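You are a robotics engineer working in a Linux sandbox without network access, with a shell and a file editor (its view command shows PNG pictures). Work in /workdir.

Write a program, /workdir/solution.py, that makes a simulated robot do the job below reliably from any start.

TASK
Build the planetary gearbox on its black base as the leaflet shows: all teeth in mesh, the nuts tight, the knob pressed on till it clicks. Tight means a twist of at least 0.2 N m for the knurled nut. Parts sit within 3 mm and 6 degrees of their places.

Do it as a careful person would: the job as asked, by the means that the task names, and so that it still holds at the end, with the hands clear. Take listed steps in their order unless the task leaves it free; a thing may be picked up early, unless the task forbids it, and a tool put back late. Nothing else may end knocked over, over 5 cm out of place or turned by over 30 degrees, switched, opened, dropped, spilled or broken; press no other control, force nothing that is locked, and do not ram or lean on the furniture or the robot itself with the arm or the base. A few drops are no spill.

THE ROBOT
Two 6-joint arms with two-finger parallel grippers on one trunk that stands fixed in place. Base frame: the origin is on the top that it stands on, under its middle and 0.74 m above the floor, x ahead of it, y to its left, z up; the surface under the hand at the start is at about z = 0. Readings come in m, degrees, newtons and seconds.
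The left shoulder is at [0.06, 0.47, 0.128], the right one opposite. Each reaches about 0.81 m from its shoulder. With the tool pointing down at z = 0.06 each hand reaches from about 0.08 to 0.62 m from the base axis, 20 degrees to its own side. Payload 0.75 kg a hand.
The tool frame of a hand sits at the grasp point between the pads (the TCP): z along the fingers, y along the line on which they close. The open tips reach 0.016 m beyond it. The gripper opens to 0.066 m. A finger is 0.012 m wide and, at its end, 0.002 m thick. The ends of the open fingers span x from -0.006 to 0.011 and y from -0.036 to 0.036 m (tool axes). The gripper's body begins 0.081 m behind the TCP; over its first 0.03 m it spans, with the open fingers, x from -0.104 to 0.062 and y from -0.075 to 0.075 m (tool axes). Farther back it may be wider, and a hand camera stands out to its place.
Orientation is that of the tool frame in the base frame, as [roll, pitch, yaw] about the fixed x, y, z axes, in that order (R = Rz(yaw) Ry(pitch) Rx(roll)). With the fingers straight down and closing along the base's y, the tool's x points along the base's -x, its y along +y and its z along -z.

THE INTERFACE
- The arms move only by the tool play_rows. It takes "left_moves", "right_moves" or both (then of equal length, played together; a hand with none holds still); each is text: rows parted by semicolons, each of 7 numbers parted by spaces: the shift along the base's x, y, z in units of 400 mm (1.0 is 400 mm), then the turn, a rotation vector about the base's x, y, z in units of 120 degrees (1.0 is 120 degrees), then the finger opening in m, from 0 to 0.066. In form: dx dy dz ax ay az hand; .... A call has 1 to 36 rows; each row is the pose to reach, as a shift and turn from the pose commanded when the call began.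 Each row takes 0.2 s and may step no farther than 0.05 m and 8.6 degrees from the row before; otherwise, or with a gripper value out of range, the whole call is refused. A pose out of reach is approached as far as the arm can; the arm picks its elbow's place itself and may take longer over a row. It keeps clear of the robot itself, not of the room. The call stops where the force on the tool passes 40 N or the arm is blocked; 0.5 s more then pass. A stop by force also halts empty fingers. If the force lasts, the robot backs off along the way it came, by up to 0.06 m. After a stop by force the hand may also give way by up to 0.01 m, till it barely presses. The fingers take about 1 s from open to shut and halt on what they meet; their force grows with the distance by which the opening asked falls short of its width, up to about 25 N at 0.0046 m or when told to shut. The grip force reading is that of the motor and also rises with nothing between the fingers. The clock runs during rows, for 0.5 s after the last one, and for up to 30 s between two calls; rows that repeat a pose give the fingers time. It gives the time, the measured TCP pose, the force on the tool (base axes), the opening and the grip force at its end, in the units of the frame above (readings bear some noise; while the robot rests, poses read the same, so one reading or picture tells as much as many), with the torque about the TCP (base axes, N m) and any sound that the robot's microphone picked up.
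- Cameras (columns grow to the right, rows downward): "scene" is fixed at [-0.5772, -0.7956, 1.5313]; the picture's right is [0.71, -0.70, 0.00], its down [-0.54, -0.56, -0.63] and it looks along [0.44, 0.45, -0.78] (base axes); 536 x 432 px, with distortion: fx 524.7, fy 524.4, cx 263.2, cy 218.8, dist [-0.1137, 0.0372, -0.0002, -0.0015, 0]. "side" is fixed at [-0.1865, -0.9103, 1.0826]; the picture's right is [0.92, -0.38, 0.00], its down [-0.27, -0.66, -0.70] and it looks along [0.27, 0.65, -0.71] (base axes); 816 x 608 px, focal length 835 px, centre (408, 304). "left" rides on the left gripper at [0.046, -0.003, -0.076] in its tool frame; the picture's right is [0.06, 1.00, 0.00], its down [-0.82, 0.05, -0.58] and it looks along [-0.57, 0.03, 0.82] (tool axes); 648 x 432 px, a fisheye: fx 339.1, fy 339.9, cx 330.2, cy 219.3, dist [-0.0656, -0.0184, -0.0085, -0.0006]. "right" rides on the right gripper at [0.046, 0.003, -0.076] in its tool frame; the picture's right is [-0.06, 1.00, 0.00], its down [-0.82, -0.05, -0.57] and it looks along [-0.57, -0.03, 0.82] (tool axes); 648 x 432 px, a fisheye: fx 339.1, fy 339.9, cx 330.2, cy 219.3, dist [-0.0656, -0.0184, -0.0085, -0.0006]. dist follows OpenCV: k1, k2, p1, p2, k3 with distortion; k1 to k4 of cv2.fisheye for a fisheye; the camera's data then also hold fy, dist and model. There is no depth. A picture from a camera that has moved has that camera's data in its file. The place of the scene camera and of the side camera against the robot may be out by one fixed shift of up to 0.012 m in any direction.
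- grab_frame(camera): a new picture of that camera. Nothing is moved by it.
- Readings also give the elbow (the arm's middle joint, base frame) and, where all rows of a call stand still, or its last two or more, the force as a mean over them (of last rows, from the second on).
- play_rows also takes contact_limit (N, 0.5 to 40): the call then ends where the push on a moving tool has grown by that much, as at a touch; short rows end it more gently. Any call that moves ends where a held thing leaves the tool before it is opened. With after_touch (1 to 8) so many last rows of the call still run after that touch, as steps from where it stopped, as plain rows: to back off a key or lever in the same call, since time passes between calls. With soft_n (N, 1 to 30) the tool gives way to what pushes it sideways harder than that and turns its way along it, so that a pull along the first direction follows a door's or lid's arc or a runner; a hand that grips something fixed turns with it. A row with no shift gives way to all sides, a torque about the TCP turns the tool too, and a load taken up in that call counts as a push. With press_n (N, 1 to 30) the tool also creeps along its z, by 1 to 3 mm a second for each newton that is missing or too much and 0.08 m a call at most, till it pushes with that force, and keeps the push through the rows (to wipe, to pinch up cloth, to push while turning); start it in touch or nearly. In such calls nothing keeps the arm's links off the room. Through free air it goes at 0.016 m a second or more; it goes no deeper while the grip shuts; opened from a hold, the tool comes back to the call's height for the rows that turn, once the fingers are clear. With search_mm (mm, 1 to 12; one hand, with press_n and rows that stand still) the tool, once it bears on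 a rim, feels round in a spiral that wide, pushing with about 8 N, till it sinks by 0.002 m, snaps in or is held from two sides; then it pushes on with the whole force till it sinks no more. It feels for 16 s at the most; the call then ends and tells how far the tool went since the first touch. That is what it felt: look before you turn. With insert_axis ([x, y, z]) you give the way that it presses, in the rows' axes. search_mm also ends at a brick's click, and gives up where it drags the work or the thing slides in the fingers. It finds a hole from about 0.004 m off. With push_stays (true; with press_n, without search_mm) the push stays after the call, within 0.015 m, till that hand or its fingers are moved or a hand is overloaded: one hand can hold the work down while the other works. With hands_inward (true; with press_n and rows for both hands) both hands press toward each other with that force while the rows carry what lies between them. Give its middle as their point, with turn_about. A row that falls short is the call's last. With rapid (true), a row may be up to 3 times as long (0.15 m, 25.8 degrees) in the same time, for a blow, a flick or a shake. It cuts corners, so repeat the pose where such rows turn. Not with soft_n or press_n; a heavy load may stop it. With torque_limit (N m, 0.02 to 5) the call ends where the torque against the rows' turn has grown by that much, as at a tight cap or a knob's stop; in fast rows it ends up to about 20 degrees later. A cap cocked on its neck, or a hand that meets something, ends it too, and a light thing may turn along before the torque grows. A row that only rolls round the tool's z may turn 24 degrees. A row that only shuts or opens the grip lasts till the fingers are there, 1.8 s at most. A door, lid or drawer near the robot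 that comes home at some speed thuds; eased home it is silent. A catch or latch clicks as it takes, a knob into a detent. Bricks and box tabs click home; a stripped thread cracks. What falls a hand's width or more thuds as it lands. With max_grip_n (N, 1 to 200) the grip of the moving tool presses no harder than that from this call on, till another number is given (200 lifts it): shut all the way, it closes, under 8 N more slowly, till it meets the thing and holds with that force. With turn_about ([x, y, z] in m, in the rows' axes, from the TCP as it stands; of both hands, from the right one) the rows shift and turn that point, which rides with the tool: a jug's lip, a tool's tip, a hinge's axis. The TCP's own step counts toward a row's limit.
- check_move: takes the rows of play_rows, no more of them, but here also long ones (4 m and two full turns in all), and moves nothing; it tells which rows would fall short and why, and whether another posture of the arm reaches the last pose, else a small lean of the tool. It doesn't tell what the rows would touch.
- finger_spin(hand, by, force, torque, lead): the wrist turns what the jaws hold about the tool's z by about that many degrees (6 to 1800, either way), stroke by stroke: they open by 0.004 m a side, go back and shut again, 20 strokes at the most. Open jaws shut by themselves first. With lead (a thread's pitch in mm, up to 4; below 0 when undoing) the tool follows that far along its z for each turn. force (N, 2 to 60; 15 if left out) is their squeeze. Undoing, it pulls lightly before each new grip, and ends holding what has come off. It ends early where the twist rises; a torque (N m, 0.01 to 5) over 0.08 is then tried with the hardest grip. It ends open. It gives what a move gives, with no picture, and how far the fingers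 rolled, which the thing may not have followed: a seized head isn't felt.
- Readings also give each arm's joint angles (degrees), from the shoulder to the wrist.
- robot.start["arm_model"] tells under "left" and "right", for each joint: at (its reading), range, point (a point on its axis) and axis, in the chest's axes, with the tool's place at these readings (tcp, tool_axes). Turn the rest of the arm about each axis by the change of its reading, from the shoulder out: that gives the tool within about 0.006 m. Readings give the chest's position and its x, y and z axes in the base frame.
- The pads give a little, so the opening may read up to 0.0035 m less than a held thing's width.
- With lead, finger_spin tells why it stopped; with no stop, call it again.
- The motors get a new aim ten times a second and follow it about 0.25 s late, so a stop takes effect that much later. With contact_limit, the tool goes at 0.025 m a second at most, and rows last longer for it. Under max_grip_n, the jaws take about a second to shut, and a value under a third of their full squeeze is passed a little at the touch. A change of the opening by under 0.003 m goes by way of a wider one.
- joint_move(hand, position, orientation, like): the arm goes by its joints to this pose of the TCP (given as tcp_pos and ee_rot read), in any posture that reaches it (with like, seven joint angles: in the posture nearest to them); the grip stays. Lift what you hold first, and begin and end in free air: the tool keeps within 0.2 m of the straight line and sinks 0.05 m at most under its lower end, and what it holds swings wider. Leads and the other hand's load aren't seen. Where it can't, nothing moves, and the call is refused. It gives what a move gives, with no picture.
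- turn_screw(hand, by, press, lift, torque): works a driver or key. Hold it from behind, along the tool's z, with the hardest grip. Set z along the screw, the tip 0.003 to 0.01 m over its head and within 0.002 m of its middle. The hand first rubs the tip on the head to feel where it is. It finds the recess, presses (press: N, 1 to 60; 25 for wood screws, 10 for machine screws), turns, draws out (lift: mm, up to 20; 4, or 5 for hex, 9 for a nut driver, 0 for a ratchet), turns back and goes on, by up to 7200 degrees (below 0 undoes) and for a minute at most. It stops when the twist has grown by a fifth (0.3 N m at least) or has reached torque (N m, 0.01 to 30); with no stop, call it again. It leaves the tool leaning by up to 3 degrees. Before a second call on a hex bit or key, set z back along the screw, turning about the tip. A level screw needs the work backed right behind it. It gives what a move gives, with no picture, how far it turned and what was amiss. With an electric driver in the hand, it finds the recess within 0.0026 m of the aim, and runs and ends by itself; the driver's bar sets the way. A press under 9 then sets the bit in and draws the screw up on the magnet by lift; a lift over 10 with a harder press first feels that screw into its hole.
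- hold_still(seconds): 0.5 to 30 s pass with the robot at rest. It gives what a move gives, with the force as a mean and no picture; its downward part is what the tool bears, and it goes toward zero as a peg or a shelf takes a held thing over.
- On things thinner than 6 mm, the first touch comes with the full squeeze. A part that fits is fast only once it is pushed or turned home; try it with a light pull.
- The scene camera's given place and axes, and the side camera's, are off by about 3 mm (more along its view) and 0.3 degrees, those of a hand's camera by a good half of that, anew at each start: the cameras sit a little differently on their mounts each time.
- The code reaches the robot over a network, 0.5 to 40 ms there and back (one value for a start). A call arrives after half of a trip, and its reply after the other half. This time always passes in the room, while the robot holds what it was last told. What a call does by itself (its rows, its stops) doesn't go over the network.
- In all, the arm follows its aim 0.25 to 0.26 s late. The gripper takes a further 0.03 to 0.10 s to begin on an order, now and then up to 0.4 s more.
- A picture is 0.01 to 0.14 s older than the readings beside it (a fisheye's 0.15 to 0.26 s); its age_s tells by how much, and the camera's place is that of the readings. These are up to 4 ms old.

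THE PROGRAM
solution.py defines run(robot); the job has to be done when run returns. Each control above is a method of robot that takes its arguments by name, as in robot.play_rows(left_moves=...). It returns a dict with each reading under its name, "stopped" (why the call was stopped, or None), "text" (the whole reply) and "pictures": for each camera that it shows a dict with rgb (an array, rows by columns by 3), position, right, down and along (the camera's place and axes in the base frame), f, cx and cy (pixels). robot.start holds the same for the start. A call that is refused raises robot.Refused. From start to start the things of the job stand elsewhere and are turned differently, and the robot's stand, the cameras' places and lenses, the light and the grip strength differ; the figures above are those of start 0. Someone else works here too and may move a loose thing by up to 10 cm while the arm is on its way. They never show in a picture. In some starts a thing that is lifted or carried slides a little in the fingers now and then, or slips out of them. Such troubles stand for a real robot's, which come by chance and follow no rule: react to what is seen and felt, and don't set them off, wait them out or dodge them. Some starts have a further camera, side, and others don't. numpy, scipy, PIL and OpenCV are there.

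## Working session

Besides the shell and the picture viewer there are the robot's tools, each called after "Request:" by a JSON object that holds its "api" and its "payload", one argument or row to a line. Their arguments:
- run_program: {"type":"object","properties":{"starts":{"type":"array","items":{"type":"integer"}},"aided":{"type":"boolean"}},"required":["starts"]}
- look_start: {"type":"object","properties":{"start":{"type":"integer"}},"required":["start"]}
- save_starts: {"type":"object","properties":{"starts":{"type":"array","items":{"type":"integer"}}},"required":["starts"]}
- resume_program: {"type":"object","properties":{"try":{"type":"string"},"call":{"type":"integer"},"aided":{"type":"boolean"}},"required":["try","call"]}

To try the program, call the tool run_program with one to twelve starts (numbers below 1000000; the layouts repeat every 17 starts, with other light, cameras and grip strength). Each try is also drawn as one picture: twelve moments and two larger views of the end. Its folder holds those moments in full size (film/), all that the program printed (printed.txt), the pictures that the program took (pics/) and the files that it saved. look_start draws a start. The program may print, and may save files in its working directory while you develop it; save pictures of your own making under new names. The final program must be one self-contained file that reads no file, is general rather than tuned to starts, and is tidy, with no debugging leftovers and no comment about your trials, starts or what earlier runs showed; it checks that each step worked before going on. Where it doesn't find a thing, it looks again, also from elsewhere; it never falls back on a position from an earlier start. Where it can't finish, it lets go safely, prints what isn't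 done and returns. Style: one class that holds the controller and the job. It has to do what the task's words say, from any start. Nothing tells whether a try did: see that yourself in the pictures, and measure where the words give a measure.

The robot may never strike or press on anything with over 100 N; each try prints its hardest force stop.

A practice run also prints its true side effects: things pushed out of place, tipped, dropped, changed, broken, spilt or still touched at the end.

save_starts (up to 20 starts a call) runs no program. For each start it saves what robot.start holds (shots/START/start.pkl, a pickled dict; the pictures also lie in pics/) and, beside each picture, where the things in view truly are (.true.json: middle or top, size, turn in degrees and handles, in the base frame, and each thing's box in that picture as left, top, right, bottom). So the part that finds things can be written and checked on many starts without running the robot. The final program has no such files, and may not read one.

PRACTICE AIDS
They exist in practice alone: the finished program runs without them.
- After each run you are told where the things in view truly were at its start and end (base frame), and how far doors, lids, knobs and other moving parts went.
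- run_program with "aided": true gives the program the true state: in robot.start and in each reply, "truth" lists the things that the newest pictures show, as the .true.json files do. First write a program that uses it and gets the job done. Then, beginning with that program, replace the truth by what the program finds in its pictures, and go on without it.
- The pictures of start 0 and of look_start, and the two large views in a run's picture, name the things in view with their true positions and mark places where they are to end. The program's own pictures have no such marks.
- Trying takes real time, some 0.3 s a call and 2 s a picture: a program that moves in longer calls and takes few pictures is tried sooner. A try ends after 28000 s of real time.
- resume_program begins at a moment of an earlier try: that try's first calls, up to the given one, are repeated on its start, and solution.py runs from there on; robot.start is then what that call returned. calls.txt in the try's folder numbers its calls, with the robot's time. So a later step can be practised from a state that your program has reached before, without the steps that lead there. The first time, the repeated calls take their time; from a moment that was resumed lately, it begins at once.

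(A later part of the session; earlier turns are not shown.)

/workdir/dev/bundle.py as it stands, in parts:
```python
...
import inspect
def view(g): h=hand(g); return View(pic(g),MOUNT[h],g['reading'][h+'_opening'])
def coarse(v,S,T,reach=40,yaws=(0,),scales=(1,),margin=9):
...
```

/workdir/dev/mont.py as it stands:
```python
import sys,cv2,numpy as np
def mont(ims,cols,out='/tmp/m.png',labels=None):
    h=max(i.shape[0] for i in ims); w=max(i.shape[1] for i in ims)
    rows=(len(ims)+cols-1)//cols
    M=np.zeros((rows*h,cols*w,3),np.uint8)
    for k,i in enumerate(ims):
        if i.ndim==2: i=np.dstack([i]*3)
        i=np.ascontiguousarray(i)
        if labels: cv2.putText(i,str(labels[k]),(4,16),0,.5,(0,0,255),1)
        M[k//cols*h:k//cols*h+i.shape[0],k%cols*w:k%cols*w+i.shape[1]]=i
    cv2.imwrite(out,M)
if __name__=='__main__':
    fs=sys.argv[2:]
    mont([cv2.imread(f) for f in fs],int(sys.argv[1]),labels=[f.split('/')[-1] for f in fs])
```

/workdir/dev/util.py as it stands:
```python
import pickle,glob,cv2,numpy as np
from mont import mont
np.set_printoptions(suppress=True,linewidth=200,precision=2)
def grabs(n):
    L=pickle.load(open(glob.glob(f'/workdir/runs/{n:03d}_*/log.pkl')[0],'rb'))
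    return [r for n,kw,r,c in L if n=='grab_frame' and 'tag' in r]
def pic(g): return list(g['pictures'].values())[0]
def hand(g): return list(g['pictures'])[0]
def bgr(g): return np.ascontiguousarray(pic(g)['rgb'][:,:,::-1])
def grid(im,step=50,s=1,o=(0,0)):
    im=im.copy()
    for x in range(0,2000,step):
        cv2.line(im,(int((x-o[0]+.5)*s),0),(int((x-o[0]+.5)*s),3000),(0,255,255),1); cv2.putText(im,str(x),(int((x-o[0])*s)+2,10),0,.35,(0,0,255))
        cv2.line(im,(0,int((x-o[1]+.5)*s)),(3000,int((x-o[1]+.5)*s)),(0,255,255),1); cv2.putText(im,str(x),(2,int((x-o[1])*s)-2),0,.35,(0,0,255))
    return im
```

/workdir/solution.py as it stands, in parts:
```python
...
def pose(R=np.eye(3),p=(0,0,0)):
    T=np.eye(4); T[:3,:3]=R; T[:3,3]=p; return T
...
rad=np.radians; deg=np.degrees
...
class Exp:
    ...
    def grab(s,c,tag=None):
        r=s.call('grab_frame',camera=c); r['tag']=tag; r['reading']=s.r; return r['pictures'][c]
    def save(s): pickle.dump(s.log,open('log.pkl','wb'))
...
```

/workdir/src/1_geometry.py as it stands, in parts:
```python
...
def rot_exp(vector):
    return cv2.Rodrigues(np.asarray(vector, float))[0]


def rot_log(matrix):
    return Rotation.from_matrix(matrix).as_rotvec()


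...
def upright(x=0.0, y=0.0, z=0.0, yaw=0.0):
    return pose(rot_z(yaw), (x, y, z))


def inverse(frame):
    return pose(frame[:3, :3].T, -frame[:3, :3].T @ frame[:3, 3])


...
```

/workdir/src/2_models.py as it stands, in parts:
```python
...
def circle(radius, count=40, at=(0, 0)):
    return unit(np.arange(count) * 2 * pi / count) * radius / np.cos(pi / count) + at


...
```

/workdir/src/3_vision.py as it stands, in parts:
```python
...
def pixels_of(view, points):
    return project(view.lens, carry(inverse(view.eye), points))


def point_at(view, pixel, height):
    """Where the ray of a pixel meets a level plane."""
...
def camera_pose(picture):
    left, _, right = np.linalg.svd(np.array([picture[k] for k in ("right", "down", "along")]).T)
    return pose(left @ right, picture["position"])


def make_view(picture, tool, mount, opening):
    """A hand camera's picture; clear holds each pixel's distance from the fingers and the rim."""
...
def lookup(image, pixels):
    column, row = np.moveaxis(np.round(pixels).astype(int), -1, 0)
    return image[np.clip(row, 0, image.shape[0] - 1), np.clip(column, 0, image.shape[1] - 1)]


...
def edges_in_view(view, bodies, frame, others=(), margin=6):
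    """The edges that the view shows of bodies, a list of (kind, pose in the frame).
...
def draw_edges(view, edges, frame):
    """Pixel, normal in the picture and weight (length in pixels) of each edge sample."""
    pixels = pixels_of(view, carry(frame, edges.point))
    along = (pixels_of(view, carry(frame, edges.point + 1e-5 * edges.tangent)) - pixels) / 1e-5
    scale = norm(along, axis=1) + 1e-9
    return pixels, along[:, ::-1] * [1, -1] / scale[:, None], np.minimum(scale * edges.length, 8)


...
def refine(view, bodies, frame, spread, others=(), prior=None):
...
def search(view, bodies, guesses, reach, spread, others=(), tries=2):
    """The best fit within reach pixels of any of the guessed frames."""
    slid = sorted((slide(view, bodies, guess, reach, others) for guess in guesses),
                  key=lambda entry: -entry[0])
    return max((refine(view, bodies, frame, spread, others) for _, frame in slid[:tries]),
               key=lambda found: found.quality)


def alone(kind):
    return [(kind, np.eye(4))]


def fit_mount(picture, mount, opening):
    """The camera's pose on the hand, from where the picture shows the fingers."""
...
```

Request:
{"api": "run_program", "payload": {
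  "starts": [0,1,2,3,5,6,7,9,12,16]
}}

```text
start 0: the program ran to its end; ended at 33 s after 33 calls; force stops 0; side effects: none; picture: runs/010_start0/film.png
truly, at the start (base frame, m): bronze bush middle [0.1, -0.136, 0.008], turned -148.0 degrees; output carrier middle [-0.082, 0.175, 0.017], turned 107.0 degrees; middle carrier middle [0.34, -0.013, 0.019], turned 155.0 degrees; planet gear middle [0.092, 0.154, 0.008], turned 130.0 degrees; planet gear middle [0.145, 0.258, 0.008], turned -30.0 degrees; planet gear middle [0.297, 0.131, 0.008], turned 176.0 degrees; planet gear middle [0.063, -0.074, 0.008], turned -2.0 degrees; planet gear middle [-0.015, -0.116, 0.008], turned -28.0 degrees; planet gear middle [0.22, -0.229, 0.008], turned 107.0 degrees; ring gear middle [0.221, 0.378, 0.012], turned -1.0 degrees; ring gear middle [0.215, -0.38, 0.012], turned -15.0 degrees; sun gear middle [0.404, -0.361, 0.026], turned 142.0 degrees; gearbox cover middle [0.295, 0.231, 0.009], turned -1.0 degrees; knurled nut middle [0.238, -0.171, 0.008], turned 25.0 degrees; knurled nut middle [0.225, 0.083, 0.008], turned 148.0 degrees; knurled nut middle [0.157, -0.159, 0.008], turned 2.0 degrees
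truly, at the end (base frame, m): bronze bush middle [0.1, -0.136, 0.008], turned -148.0 degrees; output carrier middle [-0.082, 0.175, 0.017], turned 107.0 degrees; middle carrier middle [0.34, -0.013, 0.019], turned 155.0 degrees; planet gear middle [0.092, 0.154, 0.008], turned 130.0 degrees; planet gear middle [0.145, 0.258, 0.008], turned -30.0 degrees; planet gear middle [0.297, 0.131, 0.008], turned 176.0 degrees; planet gear middle [0.063, -0.074, 0.008], turned -2.0 degrees; planet gear middle [-0.015, -0.116, 0.008], turned -28.0 degrees; planet gear middle [0.22, -0.229, 0.008], turned 107.0 degrees; ring gear middle [0.221, 0.378, 0.012], turned -1.0 degrees; ring gear middle [0.215, -0.38, 0.012], turned -15.0 degrees; sun gear middle [0.404, -0.361, 0.026], turned 142.0 degrees; gearbox cover middle [0.295, 0.231, 0.009], turned -1.0 degrees; knurled nut middle [0.238, -0.171, 0.008], turned 25.0 degrees; knurled nut middle [0.225, 0.083, 0.008], turned 148.0 degrees; knurled nut middle [0.157, -0.159, 0.008], turned 2.0 degrees

start 1: the program ran to its end; ended at 33 s after 33 calls; force stops 0; side effects: none; picture: runs/010_start1/film.png
truly, at the start (base frame, m): bronze bush middle [0.063, 0.25, 0.008], turned -175.0 degrees; output carrier middle [0.223, 0.077, 0.017], turned 79.0 degrees; middle carrier middle [0.387, -0.137, 0.019], turned -120.0 degrees; planet gear middle [0.478, 0.076, 0.008], turned -81.0 degrees; planet gear middle [0.136, 0.323, 0.008], turned 116.0 degrees; planet gear middle [0.209, 0.291, 0.008], turned -11.0 degrees; planet gear middle [0.512, -0.204, 0.008], turned -83.0 degrees; planet gear middle [0.172, -0.206, 0.008], turned 178.0 degrees; planet gear middle [0.17, -0.104, 0.008], turned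 179.0 degrees; ring gear middle [0.488, 0.477, 0.012], turned 72.0 degrees; ring gear middle [0.326, -0.321, 0.012], turned 42.0 degrees; sun gear middle [0.177, -0.313, 0.026], turned -80.0 degrees; gearbox cover middle [0.332, 0.263, 0.009], turned -118.0 degrees; knurled nut middle [0.488, -0.075, 0.008], turned 30.0 degrees; knurled nut middle [0.493, -0.018, 0.008], turned 133.0 degrees; knurled nut middle [0.396, -0.062, 0.008], turned -169.0 degrees
truly, at the end (base frame, m): bronze bush middle [0.063, 0.25, 0.008], turned -175.0 degrees; output carrier middle [0.223, 0.077, 0.017], turned 79.0 degrees; middle carrier middle [0.387, -0.137, 0.019], turned -120.0 degrees; planet gear middle [0.478, 0.076, 0.008], turned -81.0 degrees; planet gear middle [0.136, 0.323, 0.008], turned 116.0 degrees; planet gear middle [0.209, 0.291, 0.008], turned -11.0 degrees; planet gear middle [0.512, -0.204, 0.008], turned -83.0 degrees; planet gear middle [0.172, -0.206, 0.008], turned 178.0 degrees; planet gear middle [0.17, -0.104, 0.008], turned 179.0 degrees; ring gear middle [0.488, 0.477, 0.012], turned 72.0 degrees; ring gear middle [0.326, -0.321, 0.012], turned 42.0 degrees; sun gear middle [0.177, -0.313, 0.026], turned -80.0 degrees; gearbox cover middle [0.332, 0.263, 0.009], turned -118.0 degrees; knurled nut middle [0.488, -0.075, 0.008], turned 30.0 degrees; knurled nut middle [0.493, -0.018, 0.008], turned 133.0 degrees; knurled nut middle [0.396, -0.062, 0.008], turned -169.0 degrees

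start 2: the program ran to its end; ended at 33 s after 33 calls; force stops 0; side effects: none; picture: runs/010_start2/film.png
truly, at the start (base frame, m): bronze bush middle [0.072, 0.092, 0.008], turned -2.0 degrees; output carrier middle [0.488, -0.011, 0.017], turned 7.0 degrees; middle carrier middle [0.241, 0.001, 0.019], turned 175.0 degrees; planet gear middle [0.367, 0.075, 0.008], turned -100.0 degrees; planet gear middle [0.441, 0.07, 0.008], turned 1.0 degrees; planet gear middle [0.28, 0.158, 0.008], turned 126.0 degrees; planet gear middle [0.381, -0.239, 0.008], turned 36.0 degrees; planet gear middle [0.217, -0.196, 0.008], turned 58.0 degrees; planet gear middle [0.293, -0.363, 0.008], turned 33.0 degrees; ring gear middle [0.449, 0.297, 0.012], turned -82.0 degrees; ring gear middle [0.52, -0.425, 0.012], turned -102.0 degrees; sun gear middle [0.463, -0.176, 0.026], turned -130.0 degrees; gearbox cover middle [0.47, 0.181, 0.009], turned 0.0 degrees; knurled nut middle [0.397, -0.341, 0.008], turned 164.0 degrees; knurled nut middle [0.468, -0.278, 0.008], turned 23.0 degrees; knurled nut middle [0.508, -0.101, 0.008], turned -144.0 degrees
truly, at the end (base frame, m): bronze bush middle [0.072, 0.092, 0.008], turned -2.0 degrees; output carrier middle [0.488, -0.011, 0.017], turned 7.0 degrees; middle carrier middle [0.241, 0.001, 0.019], turned 175.0 degrees; planet gear middle [0.367, 0.075, 0.008], turned -100.0 degrees; planet gear middle [0.441, 0.07, 0.008], turned 1.0 degrees; planet gear middle [0.28, 0.158, 0.008], turned 126.0 degrees; planet gear middle [0.381, -0.239, 0.008], turned 36.0 degrees; planet gear middle [0.217, -0.196, 0.008], turned 58.0 degrees; planet gear middle [0.293, -0.363, 0.008], turned 33.0 degrees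; ring gear middle [0.449, 0.297, 0.012], turned -82.0 degrees; ring gear middle [0.52, -0.425, 0.012], turned -102.0 degrees; sun gear middle [0.463, -0.176, 0.026], turned -130.0 degrees; gearbox cover middle [0.47, 0.181, 0.009], turned 0.0 degrees; knurled nut middle [0.397, -0.341, 0.008], turned 164.0 degrees; knurled nut middle [0.468, -0.278, 0.008], turned 23.0 degrees; knurled nut middle [0.508, -0.101, 0.008], turned -144.0 degrees

start 3: the program ran to its end; ended at 33 s after 33 calls; force stops 0; side effects: none; picture: runs/010_start3/film.png
truly, at the start (base frame, m): bronze bush middle [0.128, 0.3, 0.008], turned 14.0 degrees; output carrier middle [0.483, -0.023, 0.017], turned 127.0 degrees; middle carrier middle [0.091, -0.314, 0.019], turned -2.0 degrees; planet gear middle [0.494, 0.069, 0.008], turned -49.0 degrees; planet gear middle [0.2, 0.109, 0.008], turned 68.0 degrees; planet gear middle [0.292, 0.071, 0.008], turned -95.0 degrees; planet gear middle [0.394, -0.185, 0.008], turned -159.0 degrees; planet gear middle [0.241, -0.405, 0.008], turned -68.0 degrees; planet gear middle [0.235, -0.125, 0.008], turned 177.0 degrees; ring gear middle [0.337, 0.19, 0.012], turned -68.0 degrees; ring gear middle [0.425, -0.434, 0.012], turned -6.0 degrees; sun gear middle [0.155, -0.119, 0.026], turned -147.0 degrees; gearbox cover middle [0.467, 0.209, 0.009], turned 1.0 degrees; knurled nut middle [0.311, -0.197, 0.008], turned 50.0 degrees; knurled nut middle [0.368, -0.257, 0.008], turned -35.0 degrees; knurled nut middle [0.49, -0.115, 0.008], turned 113.0 degrees
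truly, at the end (base frame, m): bronze bush middle [0.128, 0.3, 0.008], turned 14.0 degrees; output carrier middle [0.483, -0.023, 0.017], turned 127.0 degrees; middle carrier middle [0.091, -0.314, 0.019], turned -2.0 degrees; planet gear middle [0.494, 0.069, 0.008], turned -49.0 degrees; planet gear middle [0.2, 0.109, 0.008], turned 68.0 degrees; planet gear middle [0.292, 0.071, 0.008], turned -95.0 degrees; planet gear middle [0.394, -0.185, 0.008], turned -159.0 degrees; planet gear middle [0.241, -0.405, 0.008], turned -68.0 degrees; planet gear middle [0.235, -0.125, 0.008], turned 177.0 degrees; ring gear middle [0.337, 0.19, 0.012], turned -68.0 degrees; ring gear middle [0.425, -0.434, 0.012], turned -6.0 degrees; sun gear middle [0.155, -0.119, 0.026], turned -147.0 degrees; gearbox cover middle [0.467, 0.209, 0.009], turned 1.0 degrees; knurled nut middle [0.311, -0.197, 0.008], turned 50.0 degrees; knurled nut middle [0.368, -0.257, 0.008], turned -35.0 degrees; knurled nut middle [0.49, -0.115, 0.008], turned 113.0 degrees

start 5: the program ran to its end; ended at 33 s after 33 calls; force stops 0; side effects: none; picture: runs/010_start5/film.png
truly, at the start (base frame, m): bronze bush middle [0.269, 0.159, 0.008], turned -174.0 degrees; output carrier middle [0.179, -0.131, 0.017], turned 25.0 degrees; middle carrier middle [0.432, -0.182, 0.019], turned 72.0 degrees; planet gear middle [0.238, 0.007, 0.008], turned 140.0 degrees; planet gear middle [0.465, -0.011, 0.008], turned 76.0 degrees; planet gear middle [0.185, 0.37, 0.008], turned 137.0 degrees; planet gear middle [0.099, -0.313, 0.008], turned 124.0 degrees; planet gear middle [0.094, -0.223, 0.008], turned 70.0 degrees; planet gear middle [0.323, -0.178, 0.008], turned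 126.0 degrees; ring gear middle [0.47, 0.302, 0.012], turned -106.0 degrees; ring gear middle [0.407, -0.33, 0.012], turned -167.0 degrees; sun gear middle [0.263, -0.271, 0.026], turned -110.0 degrees; gearbox cover middle [0.433, 0.195, 0.009], turned 28.0 degrees; knurled nut middle [0.434, 0.075, 0.008], turned 93.0 degrees; knurled nut middle [0.528, -0.34, 0.008], turned 146.0 degrees; knurled nut middle [0.186, -0.208, 0.008], turned -5.0 degrees
truly, at the end (base frame, m): bronze bush middle [0.269, 0.159, 0.008], turned -174.0 degrees; output carrier middle [0.179, -0.131, 0.017], turned 25.0 degrees; middle carrier middle [0.432, -0.182, 0.019], turned 72.0 degrees; planet gear middle [0.238, 0.007, 0.008], turned 140.0 degrees; planet gear middle [0.465, -0.011, 0.008], turned 76.0 degrees; planet gear middle [0.185, 0.37, 0.008], turned 137.0 degrees; planet gear middle [0.099, -0.313, 0.008], turned 124.0 degrees; planet gear middle [0.094, -0.223, 0.008], turned 70.0 degrees; planet gear middle [0.323, -0.178, 0.008], turned 126.0 degrees; ring gear middle [0.47, 0.302, 0.012], turned -106.0 degrees; ring gear middle [0.407, -0.33, 0.012], turned -167.0 degrees; sun gear middle [0.263, -0.271, 0.026], turned -110.0 degrees; gearbox cover middle [0.433, 0.195, 0.009], turned 28.0 degrees; knurled nut middle [0.434, 0.075, 0.008], turned 93.0 degrees; knurled nut middle [0.528, -0.34, 0.008], turned 146.0 degrees; knurled nut middle [0.186, -0.208, 0.008], turned -5.0 degrees

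start 6: the program ran to its end; ended at 33 s after 33 calls; force stops 0; side effects: none; picture: runs/010_start6/film.png
truly, at the start (base frame, m): bronze bush middle [0.431, 0.095, 0.008], turned 105.0 degrees; output carrier middle [0.159, 0.192, 0.017], turned -34.0 degrees; middle carrier middle [0.352, -0.132, 0.019], turned 87.0 degrees; planet gear middle [0.221, 0.047, 0.008], turned -110.0 degrees; planet gear middle [0.245, 0.112, 0.008], turned 27.0 degrees; planet gear middle [0.158, 0.362, 0.008], turned 17.0 degrees; planet gear middle [0.117, -0.184, 0.008], turned 54.0 degrees; planet gear middle [0.113, -0.1, 0.008], turned 168.0 degrees; planet gear middle [0.067, -0.298, 0.008], turned -29.0 degrees; ring gear middle [0.366, 0.454, 0.012], turned -50.0 degrees; ring gear middle [0.342, -0.288, 0.012], turned -82.0 degrees; sun gear middle [0.513, 0.015, 0.026], turned -11.0 degrees; gearbox cover middle [0.461, 0.234, 0.009], turned -9.0 degrees; knurled nut middle [0.204, -0.066, 0.008], turned 22.0 degrees; knurled nut middle [0.467, -0.05, 0.008], turned -88.0 degrees; knurled nut middle [0.501, -0.196, 0.008], turned 164.0 degrees
truly, at the end (base frame, m): bronze bush middle [0.431, 0.095, 0.008], turned 105.0 degrees; output carrier middle [0.159, 0.192, 0.017], turned -34.0 degrees; middle carrier middle [0.352, -0.132, 0.019], turned 87.0 degrees; planet gear middle [0.221, 0.047, 0.008], turned -110.0 degrees; planet gear middle [0.245, 0.112, 0.008], turned 27.0 degrees; planet gear middle [0.158, 0.362, 0.008], turned 17.0 degrees; planet gear middle [0.117, -0.184, 0.008], turned 54.0 degrees; planet gear middle [0.113, -0.1, 0.008], turned 168.0 degrees; planet gear middle [0.067, -0.298, 0.008], turned -29.0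 degrees; ring gear middle [0.366, 0.454, 0.012], turned -50.0 degrees; ring gear middle [0.342, -0.288, 0.012], turned -82.0 degrees; sun gear middle [0.513, 0.015, 0.026], turned -11.0 degrees; gearbox cover middle [0.461, 0.234, 0.009], turned -9.0 degrees; knurled nut middle [0.204, -0.066, 0.008], turned 22.0 degrees; knurled nut middle [0.467, -0.05, 0.008], turned -88.0 degrees; knurled nut middle [0.501, -0.196, 0.008], turned 164.0 degrees

start 7: the program ran to its end; ended at 33 s after 33 calls; force stops 0; side effects: none; picture: runs/010_start7/film.png
truly, at the start (base frame, m): bronze bush middle [0.477, -0.149, 0.008], turned -130.0 degrees; output carrier middle [0.337, 0.222, 0.017], turned -85.0 degrees; middle carrier middle [0.042, -0.237, 0.019], turned 138.0 degrees; planet gear middle [0.156, 0.338, 0.008], turned 132.0 degrees; planet gear middle [0.22, -0.038, 0.008], turned -98.0 degrees; planet gear middle [0.358, 0.344, 0.008], turned 56.0 degrees; planet gear middle [0.466, 0.061, 0.008], turned -128.0 degrees; planet gear middle [0.213, -0.184, 0.008], turned -133.0 degrees; planet gear middle [0.195, -0.098, 0.008], turned 55.0 degrees; ring gear middle [0.066, 0.188, 0.012], turned 80.0 degrees; ring gear middle [0.316, -0.322, 0.012], turned -174.0 degrees; sun gear middle [0.148, -0.014, 0.026], turned -114.0 degrees; gearbox cover middle [0.459, 0.178, 0.009], turned 1.0 degrees; knurled nut middle [0.366, -0.182, 0.008], turned -101.0 degrees; knurled nut middle [0.562, -0.328, 0.008], turned -120.0 degrees; knurled nut middle [0.48, -0.295, 0.008], turned 104.0 degrees
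truly, at the end (base frame, m): bronze bush middle [0.477, -0.149, 0.008], turned -130.0 degrees; output carrier middle [0.337, 0.222, 0.017], turned -85.0 degrees; middle carrier middle [0.042, -0.237, 0.019], turned 138.0 degrees; planet gear middle [0.156, 0.338, 0.008], turned 132.0 degrees; planet gear middle [0.22, -0.038, 0.008], turned -98.0 degrees; planet gear middle [0.358, 0.344, 0.008], turned 56.0 degrees; planet gear middle [0.466, 0.061, 0.008], turned -128.0 degrees; planet gear middle [0.213, -0.184, 0.008], turned -133.0 degrees; planet gear middle [0.195, -0.098, 0.008], turned 55.0 degrees; ring gear middle [0.066, 0.188, 0.012], turned 80.0 degrees; ring gear middle [0.316, -0.322, 0.012], turned -174.0 degrees; sun gear middle [0.148, -0.014, 0.026], turned -114.0 degrees; gearbox cover middle [0.459, 0.178, 0.009], turned 1.0 degrees; knurled nut middle [0.366, -0.182, 0.008], turned -101.0 degrees; knurled nut middle [0.562, -0.328, 0.008], turned -120.0 degrees; knurled nut middle [0.48, -0.295, 0.008], turned 104.0 degrees

start 9: the program ran to its end; ended at 33 s after 33 calls; force stops 0; side effects: none; picture: runs/010_start9/film.png
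truly, at the start (base frame, m): bronze bush middle [0.168, -0.053, 0.008], turned 133.0 degrees; output carrier middle [0.327, 0.078, 0.017], turned -111.0 degrees; middle carrier middle [0.397, -0.438, 0.019], turned 6.0 degrees; planet gear middle [0.45, 0.062, 0.008], turned 45.0 degrees; planet gear middle [0.274, 0.263, 0.008], turned -141.0 degrees; planet gear middle [0.223, 0.198, 0.008], turned -153.0 degrees; planet gear middle [0.349, -0.222, 0.008], turned -166.0 degrees; planet gear middle [0.302, -0.381, 0.008], turned 122.0 degrees; planet gear middle [0.407, -0.252, 0.008], turned 161.0 degrees; ring gear middle [0.415, 0.244, 0.012], turned -81.0 degrees; ring gear middle [0.556, -0.386, 0.012], turned -170.0 degrees; sun gear middle [0.094, -0.16, 0.026], turned -36.0 degrees; gearbox cover middle [0.47, 0.181, 0.009], turned 0.0 degrees; knurled nut middle [0.484, -0.054, 0.008], turned 106.0 degrees; knurled nut middle [0.225, -0.13, 0.008], turned 57.0 degrees; knurled nut middle [0.177, -0.213, 0.008], turned 173.0 degrees
truly, at the end (base frame, m): bronze bush middle [0.168, -0.053, 0.008], turned 133.0 degrees; output carrier middle [0.327, 0.078, 0.017], turned -111.0 degrees; middle carrier middle [0.397, -0.438, 0.019], turned 6.0 degrees; planet gear middle [0.45, 0.062, 0.008], turned 45.0 degrees; planet gear middle [0.274, 0.263, 0.008], turned -141.0 degrees; planet gear middle [0.223, 0.198, 0.008], turned -153.0 degrees; planet gear middle [0.349, -0.222, 0.008], turned -166.0 degrees; planet gear middle [0.302, -0.381, 0.008], turned 122.0 degrees; planet gear middle [0.407, -0.252, 0.008], turned 161.0 degrees; ring gear middle [0.415, 0.244, 0.012], turned -81.0 degrees; ring gear middle [0.556, -0.386, 0.012], turned -170.0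 degrees; sun gear middle [0.094, -0.16, 0.026], turned -36.0 degrees; gearbox cover middle [0.47, 0.181, 0.009], turned 0.0 degrees; knurled nut middle [0.484, -0.054, 0.008], turned 106.0 degrees; knurled nut middle [0.225, -0.13, 0.008], turned 57.0 degrees; knurled nut middle [0.177, -0.213, 0.008], turned 173.0 degrees

start 12: the program ran to its end; ended at 34 s after 33 calls; force stops 0; side effects: none; picture: runs/010_start12/film.png
truly, at the start (base frame, m): bronze bush middle [0.282, 0.074, 0.008], turned 171.0 degrees; output carrier middle [0.123, 0.158, 0.017], turned -76.0 degrees; middle carrier middle [0.458, -0.144, 0.019], turned -52.0 degrees; planet gear middle [0.177, 0.324, 0.008], turned -89.0 degrees; planet gear middle [0.187, 0.011, 0.008], turned 154.0 degrees; planet gear middle [0.497, -0.016, 0.008], turned 178.0 degrees; planet gear middle [0.145, -0.343, 0.008], turned 178.0 degrees; planet gear middle [0.125, -0.075, 0.008], turned -15.0 degrees; planet gear middle [0.21, -0.414, 0.008], turned -36.0 degrees; ring gear middle [0.375, 0.39, 0.012], turned -141.0 degrees; ring gear middle [0.399, -0.324, 0.012], turned -152.0 degrees; sun gear middle [0.069, -0.186, 0.026], turned 21.0 degrees; gearbox cover middle [0.436, 0.169, 0.009], turned -16.0 degrees; knurled nut middle [0.37, 0.045, 0.008], turned -94.0 degrees; knurled nut middle [0.267, -0.185, 0.008], turned -87.0 degrees; knurled nut middle [0.655, -0.289, 0.008], turned 126.0 degrees
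truly, at the end (base frame, m): bronze bush middle [0.282, 0.074, 0.008], turned 171.0 degrees; output carrier middle [0.123, 0.158, 0.017], turned -76.0 degrees; middle carrier middle [0.458, -0.144, 0.019], turned -52.0 degrees; planet gear middle [0.177, 0.324, 0.008], turned -89.0 degrees; planet gear middle [0.187, 0.011, 0.008], turned 154.0 degrees; planet gear middle [0.497, -0.016, 0.008], turned 178.0 degrees; planet gear middle [0.145, -0.343, 0.008], turned 178.0 degrees; planet gear middle [0.125, -0.075, 0.008], turned -15.0 degrees; planet gear middle [0.21, -0.414, 0.008], turned -36.0 degrees; ring gear middle [0.375, 0.39, 0.012], turned -141.0 degrees; ring gear middle [0.399, -0.324, 0.012], turned -152.0 degrees; sun gear middle [0.069, -0.186, 0.026], turned 21.0 degrees; gearbox cover middle [0.436, 0.169, 0.009], turned -16.0 degrees; knurled nut middle [0.37, 0.045, 0.008], turned -94.0 degrees; knurled nut middle [0.267, -0.185, 0.008], turned -87.0 degrees; knurled nut middle [0.655, -0.289, 0.008], turned 126.0 degrees

start 16: the program ran to its end; ended at 34 s after 33 calls; force stops 0; side effects: none; picture: runs/010_start16/film.png
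truly, at the start (base frame, m): bronze bush middle [0.242, 0.088, 0.008], turned -66.0 degrees; output carrier middle [0.232, -0.116, 0.017], turned -70.0 degrees; middle carrier middle [0.485, -0.031, 0.019], turned 151.0 degrees; planet gear middle [0.29, 0.235, 0.008], turned -5.0 degrees; planet gear middle [0.177, 0.17, 0.008], turned -98.0 degrees; planet gear middle [0.167, 0.039, 0.008], turned 10.0 degrees; planet gear middle [0.248, -0.217, 0.008], turned -17.0 degrees; planet gear middle [0.464, -0.213, 0.008], turned -24.0 degrees; planet gear middle [0.347, -0.238, 0.008], turned 106.0 degrees; ring gear middle [0.364, 0.393, 0.012], turned -46.0 degrees; ring gear middle [0.277, -0.369, 0.012], turned -166.0 degrees; sun gear middle [0.097, -0.101, 0.026], turned 46.0 degrees; gearbox cover middle [0.413, 0.175, 0.009], turned 2.0 degrees; knurled nut middle [0.299, 0.035, 0.008], turned -177.0 degrees; knurled nut middle [0.456, 0.068, 0.008], turned -68.0 degrees; knurled nut middle [0.455, -0.128, 0.008], turned 10.0 degrees
truly, at the end (base frame, m): bronze bush middle [0.242, 0.088, 0.008], turned -66.0 degrees; output carrier middle [0.232, -0.116, 0.017], turned -70.0 degrees; middle carrier middle [0.485, -0.031, 0.019], turned 151.0 degrees; planet gear middle [0.29, 0.235, 0.008], turned -5.0 degrees; planet gear middle [0.177, 0.17, 0.008], turned -98.0 degrees; planet gear middle [0.167, 0.039, 0.008], turned 10.0 degrees; planet gear middle [0.248, -0.217, 0.008], turned -17.0 degrees; planet gear middle [0.464, -0.213, 0.008], turned -24.0 degrees; planet gear middle [0.347, -0.238, 0.008], turned 106.0 degrees; ring gear middle [0.364, 0.393, 0.012], turned -46.0 degrees; ring gear middle [0.277, -0.369, 0.012], turned -166.0 degrees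; sun gear middle [0.097, -0.101, 0.026], turned 46.0 degrees; gearbox cover middle [0.413, 0.175, 0.009], turned 2.0 degrees; knurled nut middle [0.299, 0.035, 0.008], turned -177.0 degrees; knurled nut middle [0.456, 0.068, 0.008], turned -68.0 degrees; knurled nut middle [0.455, -0.128, 0.008], turned 10.0 degrees
```

```bash
cd /workdir/dev; python -c "
from util import *
L=pickle.load(open('/workdir/runs/010_start6/log.pkl','rb'))
G=[r for n,kw,r,c in L if n=='grab_frame']
mont([cv2.resize(bgr(g)[::-1,::-1],None,fx=.62,fy=.62,interpolation=cv2.INTER_AREA) for g in G],4)"
```

```text
(no output)
```

View /tmp/m.png

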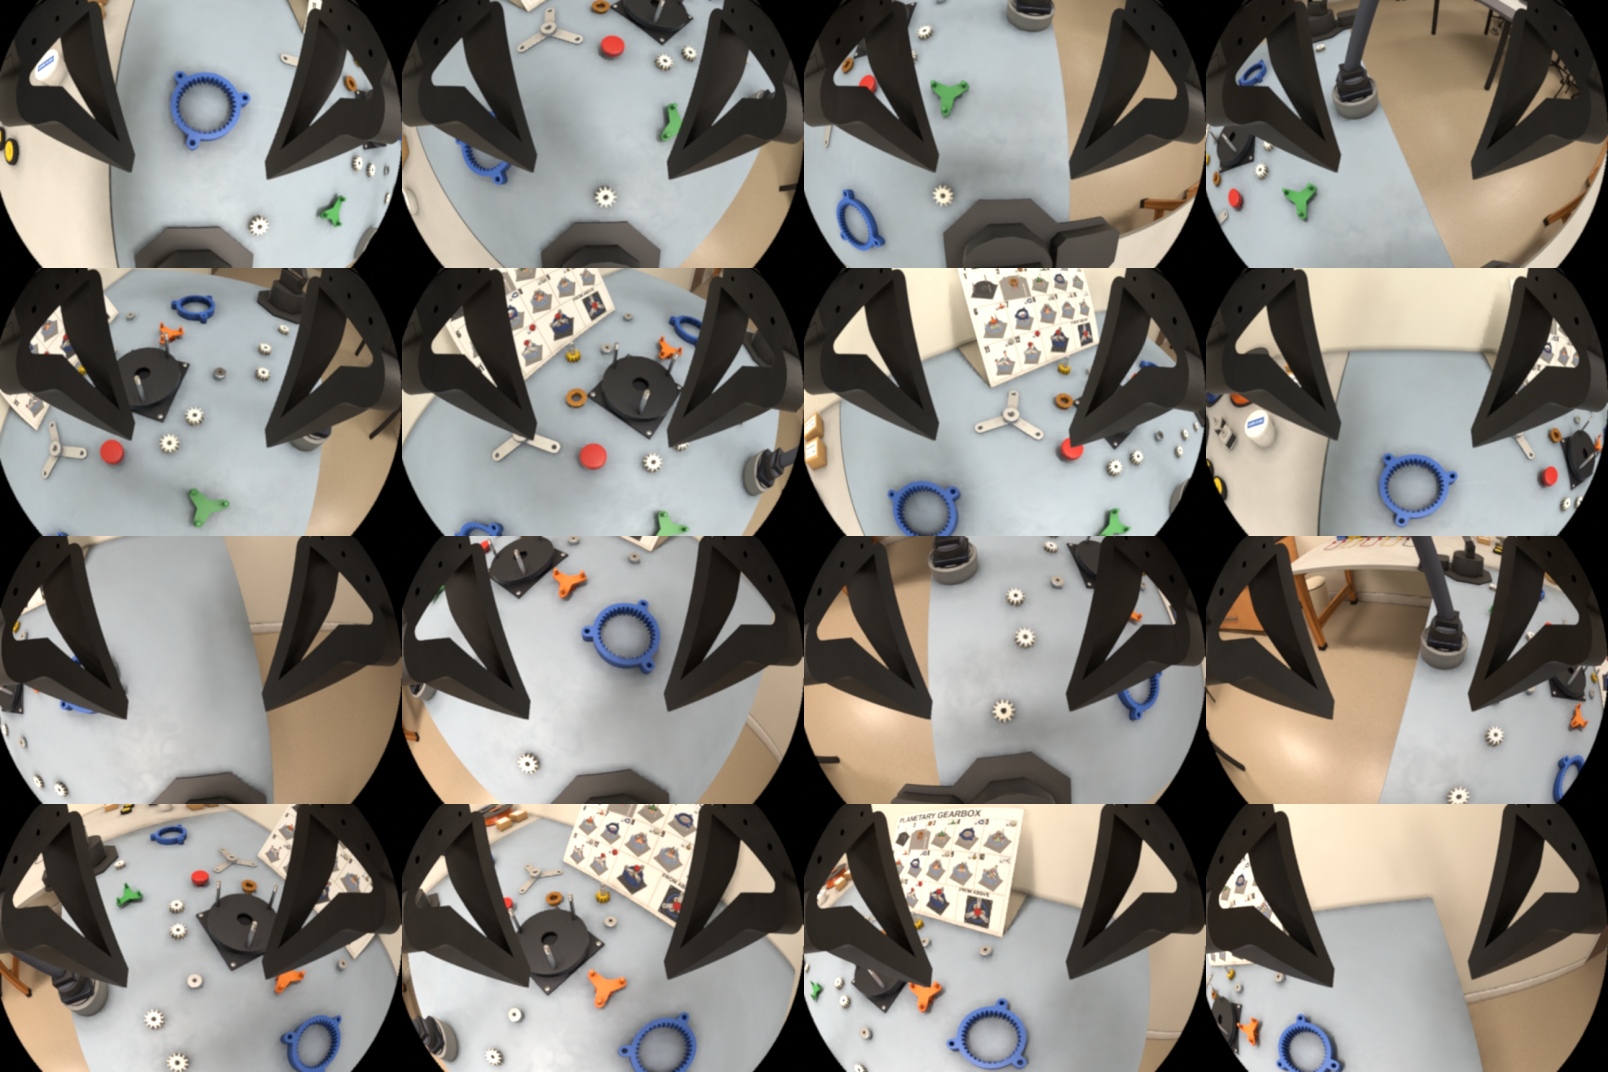

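```bash
cd /workdir
cat > dev/lib.py <<'EOF'
import glob,pickle,json,time,sys
sys.path.insert(0,'/workdir/dev')
for f in sorted(glob.glob('/workdir/src/[0-9]_*.py')): exec(compile(open(f).read(),f,'exec'))
from mont import mont
np.set_printoptions(suppress=True,linewidth=200,precision=2)
cv2.setNumThreads(1)
MOUNT={'left':pose(rot_exp([-.4901,-.461,1.4599]),[.0464,-.0028,-.076]),'right':pose(rot_exp([-.469,-.4971,1.5744]),[.0464,.0028,-.076])}
def oldshots(path):
    L=pickle.load(open(glob.glob(f'/workdir/runs/{path}/log.pkl')[0],'rb')); out=[]
    for n,kw,r,c in L:
        if n=='grab_frame' and 'reading' in r and kw['camera'] in MOUNT:
            h=kw['camera']; p=r['pictures'][h]; out.append(Bag(hand=h,picture=p,tool=camera_pose(p)@inverse(MOUNT[h]),opening=r['reading'][h+'_opening'],tag=r.get('tag')))
    return out
NAMES={'bronze bush':'bush','planet gear':'planet','ring gear':'ring','sun gear':'sun','gearbox cover':'cover','knurled nut':'nut'}
def true_pose(t):
    k=NAMES.get(t['name'],t['name']); yaw=rad(t['yaw']); off={'output carrier':(7.3,0),'middle carrier':(7.3,0),'cover':(0,16.2),'ring':(0,9.1)}.get(k,(0,0))
    T=upright(*t['centre'][:2],t['foot_top_z'][0],yaw)@upright(-off[0]*MM,-off[1]*MM,0,rad(-30) if k in('ring','cover') else 0)
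    return k,T
def truth(n):
    out={}
    for f in glob.glob(f'/workdir/shots/{n%17}/pics/*.true.json'):
        for t in json.load(open(f))['things']: out[(t['name'],*t['centre'])]=true_pose(t)
    return list(out.values())
def overlay(view,items,size=None,zoom=1,others=(),flip=True):
    """items: [(kind, world pose)]"""
    uv=[draw_edges(view,edges_in_view(view,alone(k),T,[o for j,o in enumerate(items) if j!=i]+list(others)),T)[0] for i,(k,T) in enumerate(items)]
    if size and len(uv[0]):
        c=(uv[0].max(0)+uv[0].min(0))/2; zoom=size/(np.ptp(uv[0],axis=0).max()*1.15+16); o=c-size/2/zoom; dim=(size,size)
    else: o=np.zeros(2); dim=(int(648*zoom),int(432*zoom))
    im=cv2.warpAffine(np.clip(view.image[:,:,::-1],0,255).astype('u1'),np.c_[np.eye(2)*zoom,-o*zoom],dim,flags=cv2.INTER_CUBIC)
    for i,u in enumerate(uv):
        for p in (u-o)*zoom: cv2.circle(im,tuple(np.round(p*16).astype(int)),10 if zoom<1.5 else 16,[(255,0,255),(0,255,0),(0,255,255),(255,255,0)][min(i,1+i%3)],-1,cv2.LINE_AA,4)
    return np.ascontiguousarray(im[::-1,::-1]) if flip else im
EOF
cat > src/4_survey.py <<'EOF'
# ---------------------------------------------------------------- finding things on the table

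CELL = 2 * MM
GRID = np.stack(np.meshgrid(np.arange(-0.24, 0.84, CELL), np.arange(-0.7, 0.7, CELL), [0.008],
                            indexing="ij"), -1)[:, :, 0].astype("f4")
ON_TABLE = (30, 30, 4, 1.0, 1.0, 10)


def table_map(view):
    """The picture seen from above: brightness and hue as they differ from the table's."""
    pixels = pixels_of(view, GRID).astype("f4")
    away = norm(GRID[..., :2] - view.eye[:2, 3], axis=2)
    seen = (lookup(view.clear, pixels) > 5) & (away < 1.6 * view.eye[2, 3])
    colour = np.log(cv2.remap(view.image, pixels, None, cv2.INTER_LINEAR) + 12)
    sure = seen & (abs(GRID[..., 0] - 0.23) < 0.2) & (abs(GRID[..., 1]) < 0.5)
    colour -= np.median(colour[sure if sure.sum() > 2000 else seen], axis=0)
    red, green, blue = np.moveaxis(colour, 2, 0)
    a, b = red - (green + blue) / 2, 0.866 * (green - blue)
    return Bag(seen=seen, light=colour.mean(2), hue=deg(np.arctan2(b, a)), vivid=np.hypot(a, b),
               warm=red - blue)


def peaks(mask, radius, least, hollow=0.0):
    """Places where the mask fills most of a disc or annulus, the fullest first."""
    steps = np.arange(-int(radius / CELL), int(radius / CELL) + 1) * CELL
    away = np.hypot(*np.meshgrid(steps, steps))
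    kernel = ((away <= radius) & (away >= hollow)).astype("f4")
    fill = cv2.GaussianBlur(cv2.filter2D(mask.astype("f4"), -1, kernel / kernel.sum()), (0, 0), 2)
    top = (fill > least) & (fill >= cv2.dilate(fill, np.ones(kernel.shape, "u1")))
    places = []
    for place in GRID[top][np.argsort(-fill[top])][:200, :2]:
        if all(norm(place - other) > radius for other in places):
            places.append(place)
    return places


def find_base(view):
    """The base in a view whose pose may still be some degrees out."""
    top = table_map(view)
    dark = top.seen & (top.light < -0.55) & (top.vivid < 0.45)
    fits = [Bag(quality=0.0, support=0.0)]
    for place in peaks(dark, 0.075, 0.5)[:3]:
        if min(norm(place - shoulder[:2]) for shoulder in SHOULDERS.values()) < 0.17:
            continue
        guesses = [upright(*point_at(view, pixels_of(view, [*place, 0.008]), z + 0.02)[:2], z, yaw)
                   for yaw in rad(np.arange(0, 360, 6)) for z in (-0.015, 0, 0.015)]
        found = search(view, alone("base"), guesses, 30, (30, 30, 30, 5, 5, 10), tries=6)
        fits += [refine(view, alone("base"), found.pose @ upright(yaw=k * pi / 2),
                        (30, 30, 30, 5, 5, 10)) for k in range(4)]
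    return max(fits, key=lambda found: found.support)


EOF
cat > /tmp/a.py <<'EOF'
exec(open('/workdir/dev/lib.py').read())
out={}
for n in (0,1,2,3,5,6,7,9,12,16):
    S=oldshots(f'010_start{n}')
    for h in MOUNT:
        s=[x for x in S if x.hand==h]; t0=time.time()
        F=[fit_mount(x.picture,MOUNT[h],OPEN) for x in s]
        D=np.array([f.pose[:3,3]-MOUNT[h][:3,3] for f in F])*1e3
        m=pose(position=np.median(D,0)*MM)@MOUNT[h]; t1=time.time()
        B=[find_base(make_view(x.picture,x.tool,m,OPEN)) for x in s[4:6]]
        print(n,h,np.median(D,0),D.std(0),'%.2f'%np.median([f.quality for f in F]),'|',*[f'{b.quality:.2f} {b.support:.0f} {(b.pose[:3,3]*1e3).round()} {deg(rot_log(b.pose[:3,:3])).round(1)}' for b in B if b.quality],'%.1f %.1f'%(t1-t0,time.time()-t1))
        out[n,h]=m,B
pickle.dump(out,open('/tmp/base.pkl','wb'))
EOF
OMP_NUM_THREADS=1 python /tmp/a.py
```

```text
0 left [-0.03  0.2  -0.4 ] [0.04 0.08 0.05] 0.90 | 0.71 841 [194. -33. -11.] [2.2 1.5 0.7] 0.76 418 [189. -41.  -4.] [1.2 2.3 0.8] 0.6 1.5
0 right [ 0.76 -1.72 -2.57] [0.06 0.11 0.07] 0.87 | 0.68 876 [189. -48.   3.] [ 1.3  1.9 -1.3] 0.71 691 [192. -42.   9.] [ 1.7  1.7 -1.2] 0.5 1.6
1 left [ 0.91 -0.66  0.57] [0.04 0.08 0.05] 0.90 | 0.68 609 [329.  33.  -3.] [-0.7  0.9 -4.7] 0.71 766 [328.  39.   2.] [-1.4  1.  -4.6] 0.6 2.1
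1 right [-0.29  1.34  0.83] [0.01 0.08 0.05] 0.92 | 0.70 666 [370.  37.   4.] [-0.7 -1.9 -2.6] 0.73 701 [368.  39.  -4.] [-1.3 -1.6 -2.8] 0.5 2.2
2 left [-0.48 -0.97 -1.67] [0.05 0.11 0.06] 0.90 | 0.60 629 [344. -41.  -8.] [ 1.3  1.  -1.4] 0.63 467 [338. -42.  -8.] [ 0.9  1.5 -1.3] 0.5 1.4
2 right [-0.55  0.75  0.23] [0.04 0.08 0.08] 0.90 | 0.59 446 [353. -50.  -2.] [ 0.3 -1.3 -0.2] 0.64 790 [352. -51.  -2.] [ 0.1 -0.9 -0.4] 0.5 2.0
3 left [-2.26  0.03  0.09] [0.04 0.03 0.05] 0.90 | 0.66 727 [341. -57.   0.] [ 0.2 -0.5 -3.1] 0.67 503 [338. -51.  -4.] [ 0.2 -0.4 -2.8] 0.6 1.6
3 right [-1.62  0.68  1.69] [0.05 0.11 0.07] 0.91 | 0.70 588 [348. -34.   4.] [ 0.8 -1.7  1.9] 0.70 843 [348. -40.   3.] [ 0.7 -1.3  1.7] 0.5 1.5
5 left [ 0.59  0.27 -0.57] [0.05 0.07 0.06] 0.90 | 0.67 657 [351. -40.  -7.] [ 1.3 -0.3 -0.5] 0.68 536 [346. -42.  -9.] [ 1.1  0.2 -0.2] 0.5 2.0
5 right [-0.18  0.39 -0.94] [0.07 0.12 0.09] 0.90 | 0.66 544 [338. -43.  -4.] [0.9 0.7 1.2] 0.65 738 [338. -44.   2.] [1.3 1.1 1.3] 0.5 1.6
6 left [-0.13  0.83  0.74] [0.03 0.07 0.04] 0.90 | 0.61 522 [362. -15.   8.] [-3.2 -2.1  4.5] 0.61 709 [373. -19.   6.] [-2.6 -2.8  4.9] 0.5 2.0
6 right [-3.18 -0.44  2.54] [0.05 0.09 0.08] 0.87 | 0.60 603 [342.   8.  -2.] [ 0.1 -0.1  3.1] 0.65 643 [338.   1.  -1.] [0.  0.1 3. ] 0.5 1.5
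7 left [ 0.64 -0.23 -1.93] [0.04 0.06 0.07] 0.91 | 0.66 717 [334. -57.   1.] [-2.5  3.1  2. ] 0.68 501 [341. -67.  12.] [-3.6  2.3  2.2] 0.5 1.5
7 right [ 1.66  0.2  -3.47] [0.04 0.1  0.08] 0.91 | 0.68 500 [356. -26.  12.] [ 2.  -3.3  1.7] 0.70 832 [358. -37.   5.] [ 1.  -3.3  1.7] 0.5 2.0
9 left [-0.96  1.25 -0.21] [0.03 0.05 0.02] 0.92 | 0.66 635 [375. -60.  15.] [-1.5 -3.9  2.8] 0.66 725 [380. -57.   3.] [-0.6 -4.   3. ] 0.5 2.1
9 right [ 2.25  2.52 -4.38] [0.02 0.09 0.1 ] 0.93 | 0.67 587 [369. -86.  -8.] [-3.9 -1.3 -2.5] 0.67 878 [358. -80. -13.] [-4.   0.1 -2.6] 0.5 2.0
12 left [-0.8   1.93 -0.61] [0.02 0.05 0.06] 0.90 | 0.65 714 [348. -70.  13.] [-3.2 -0.6  1. ] 0.67 563 [355. -69.  12.] [-2.9 -1.5  1. ] 0.5 2.2
12 right [0.19 0.41 0.89] [0.03 0.1  0.08] 0.90 | 0.66 527 [341. -41.   0.] [ 1.1 -0.1  1. ] 0.68 805 [342. -43.   3.] [1.5 0.1 0.9] 0.5 1.6
16 left [-0.01 -0.95 -1.62] [0.05 0.07 0.06] 0.91 | 0.63 644 [345. -36. -10.] [1.1 1.7 0.9] 0.63 473 [342. -45.  -5.] [0.2 2.1 1. ] 0.5 1.5
16 right [-0.19 -0.29  1.5 ] [0.04 0.08 0.07] 0.93 | 0.69 603 [367. -80.  -5.] [-5.3 -2.1  2.6] 0.70 954 [350. -87. -15.] [-5.4 -0.2  2.5] 0.5 2.7
```

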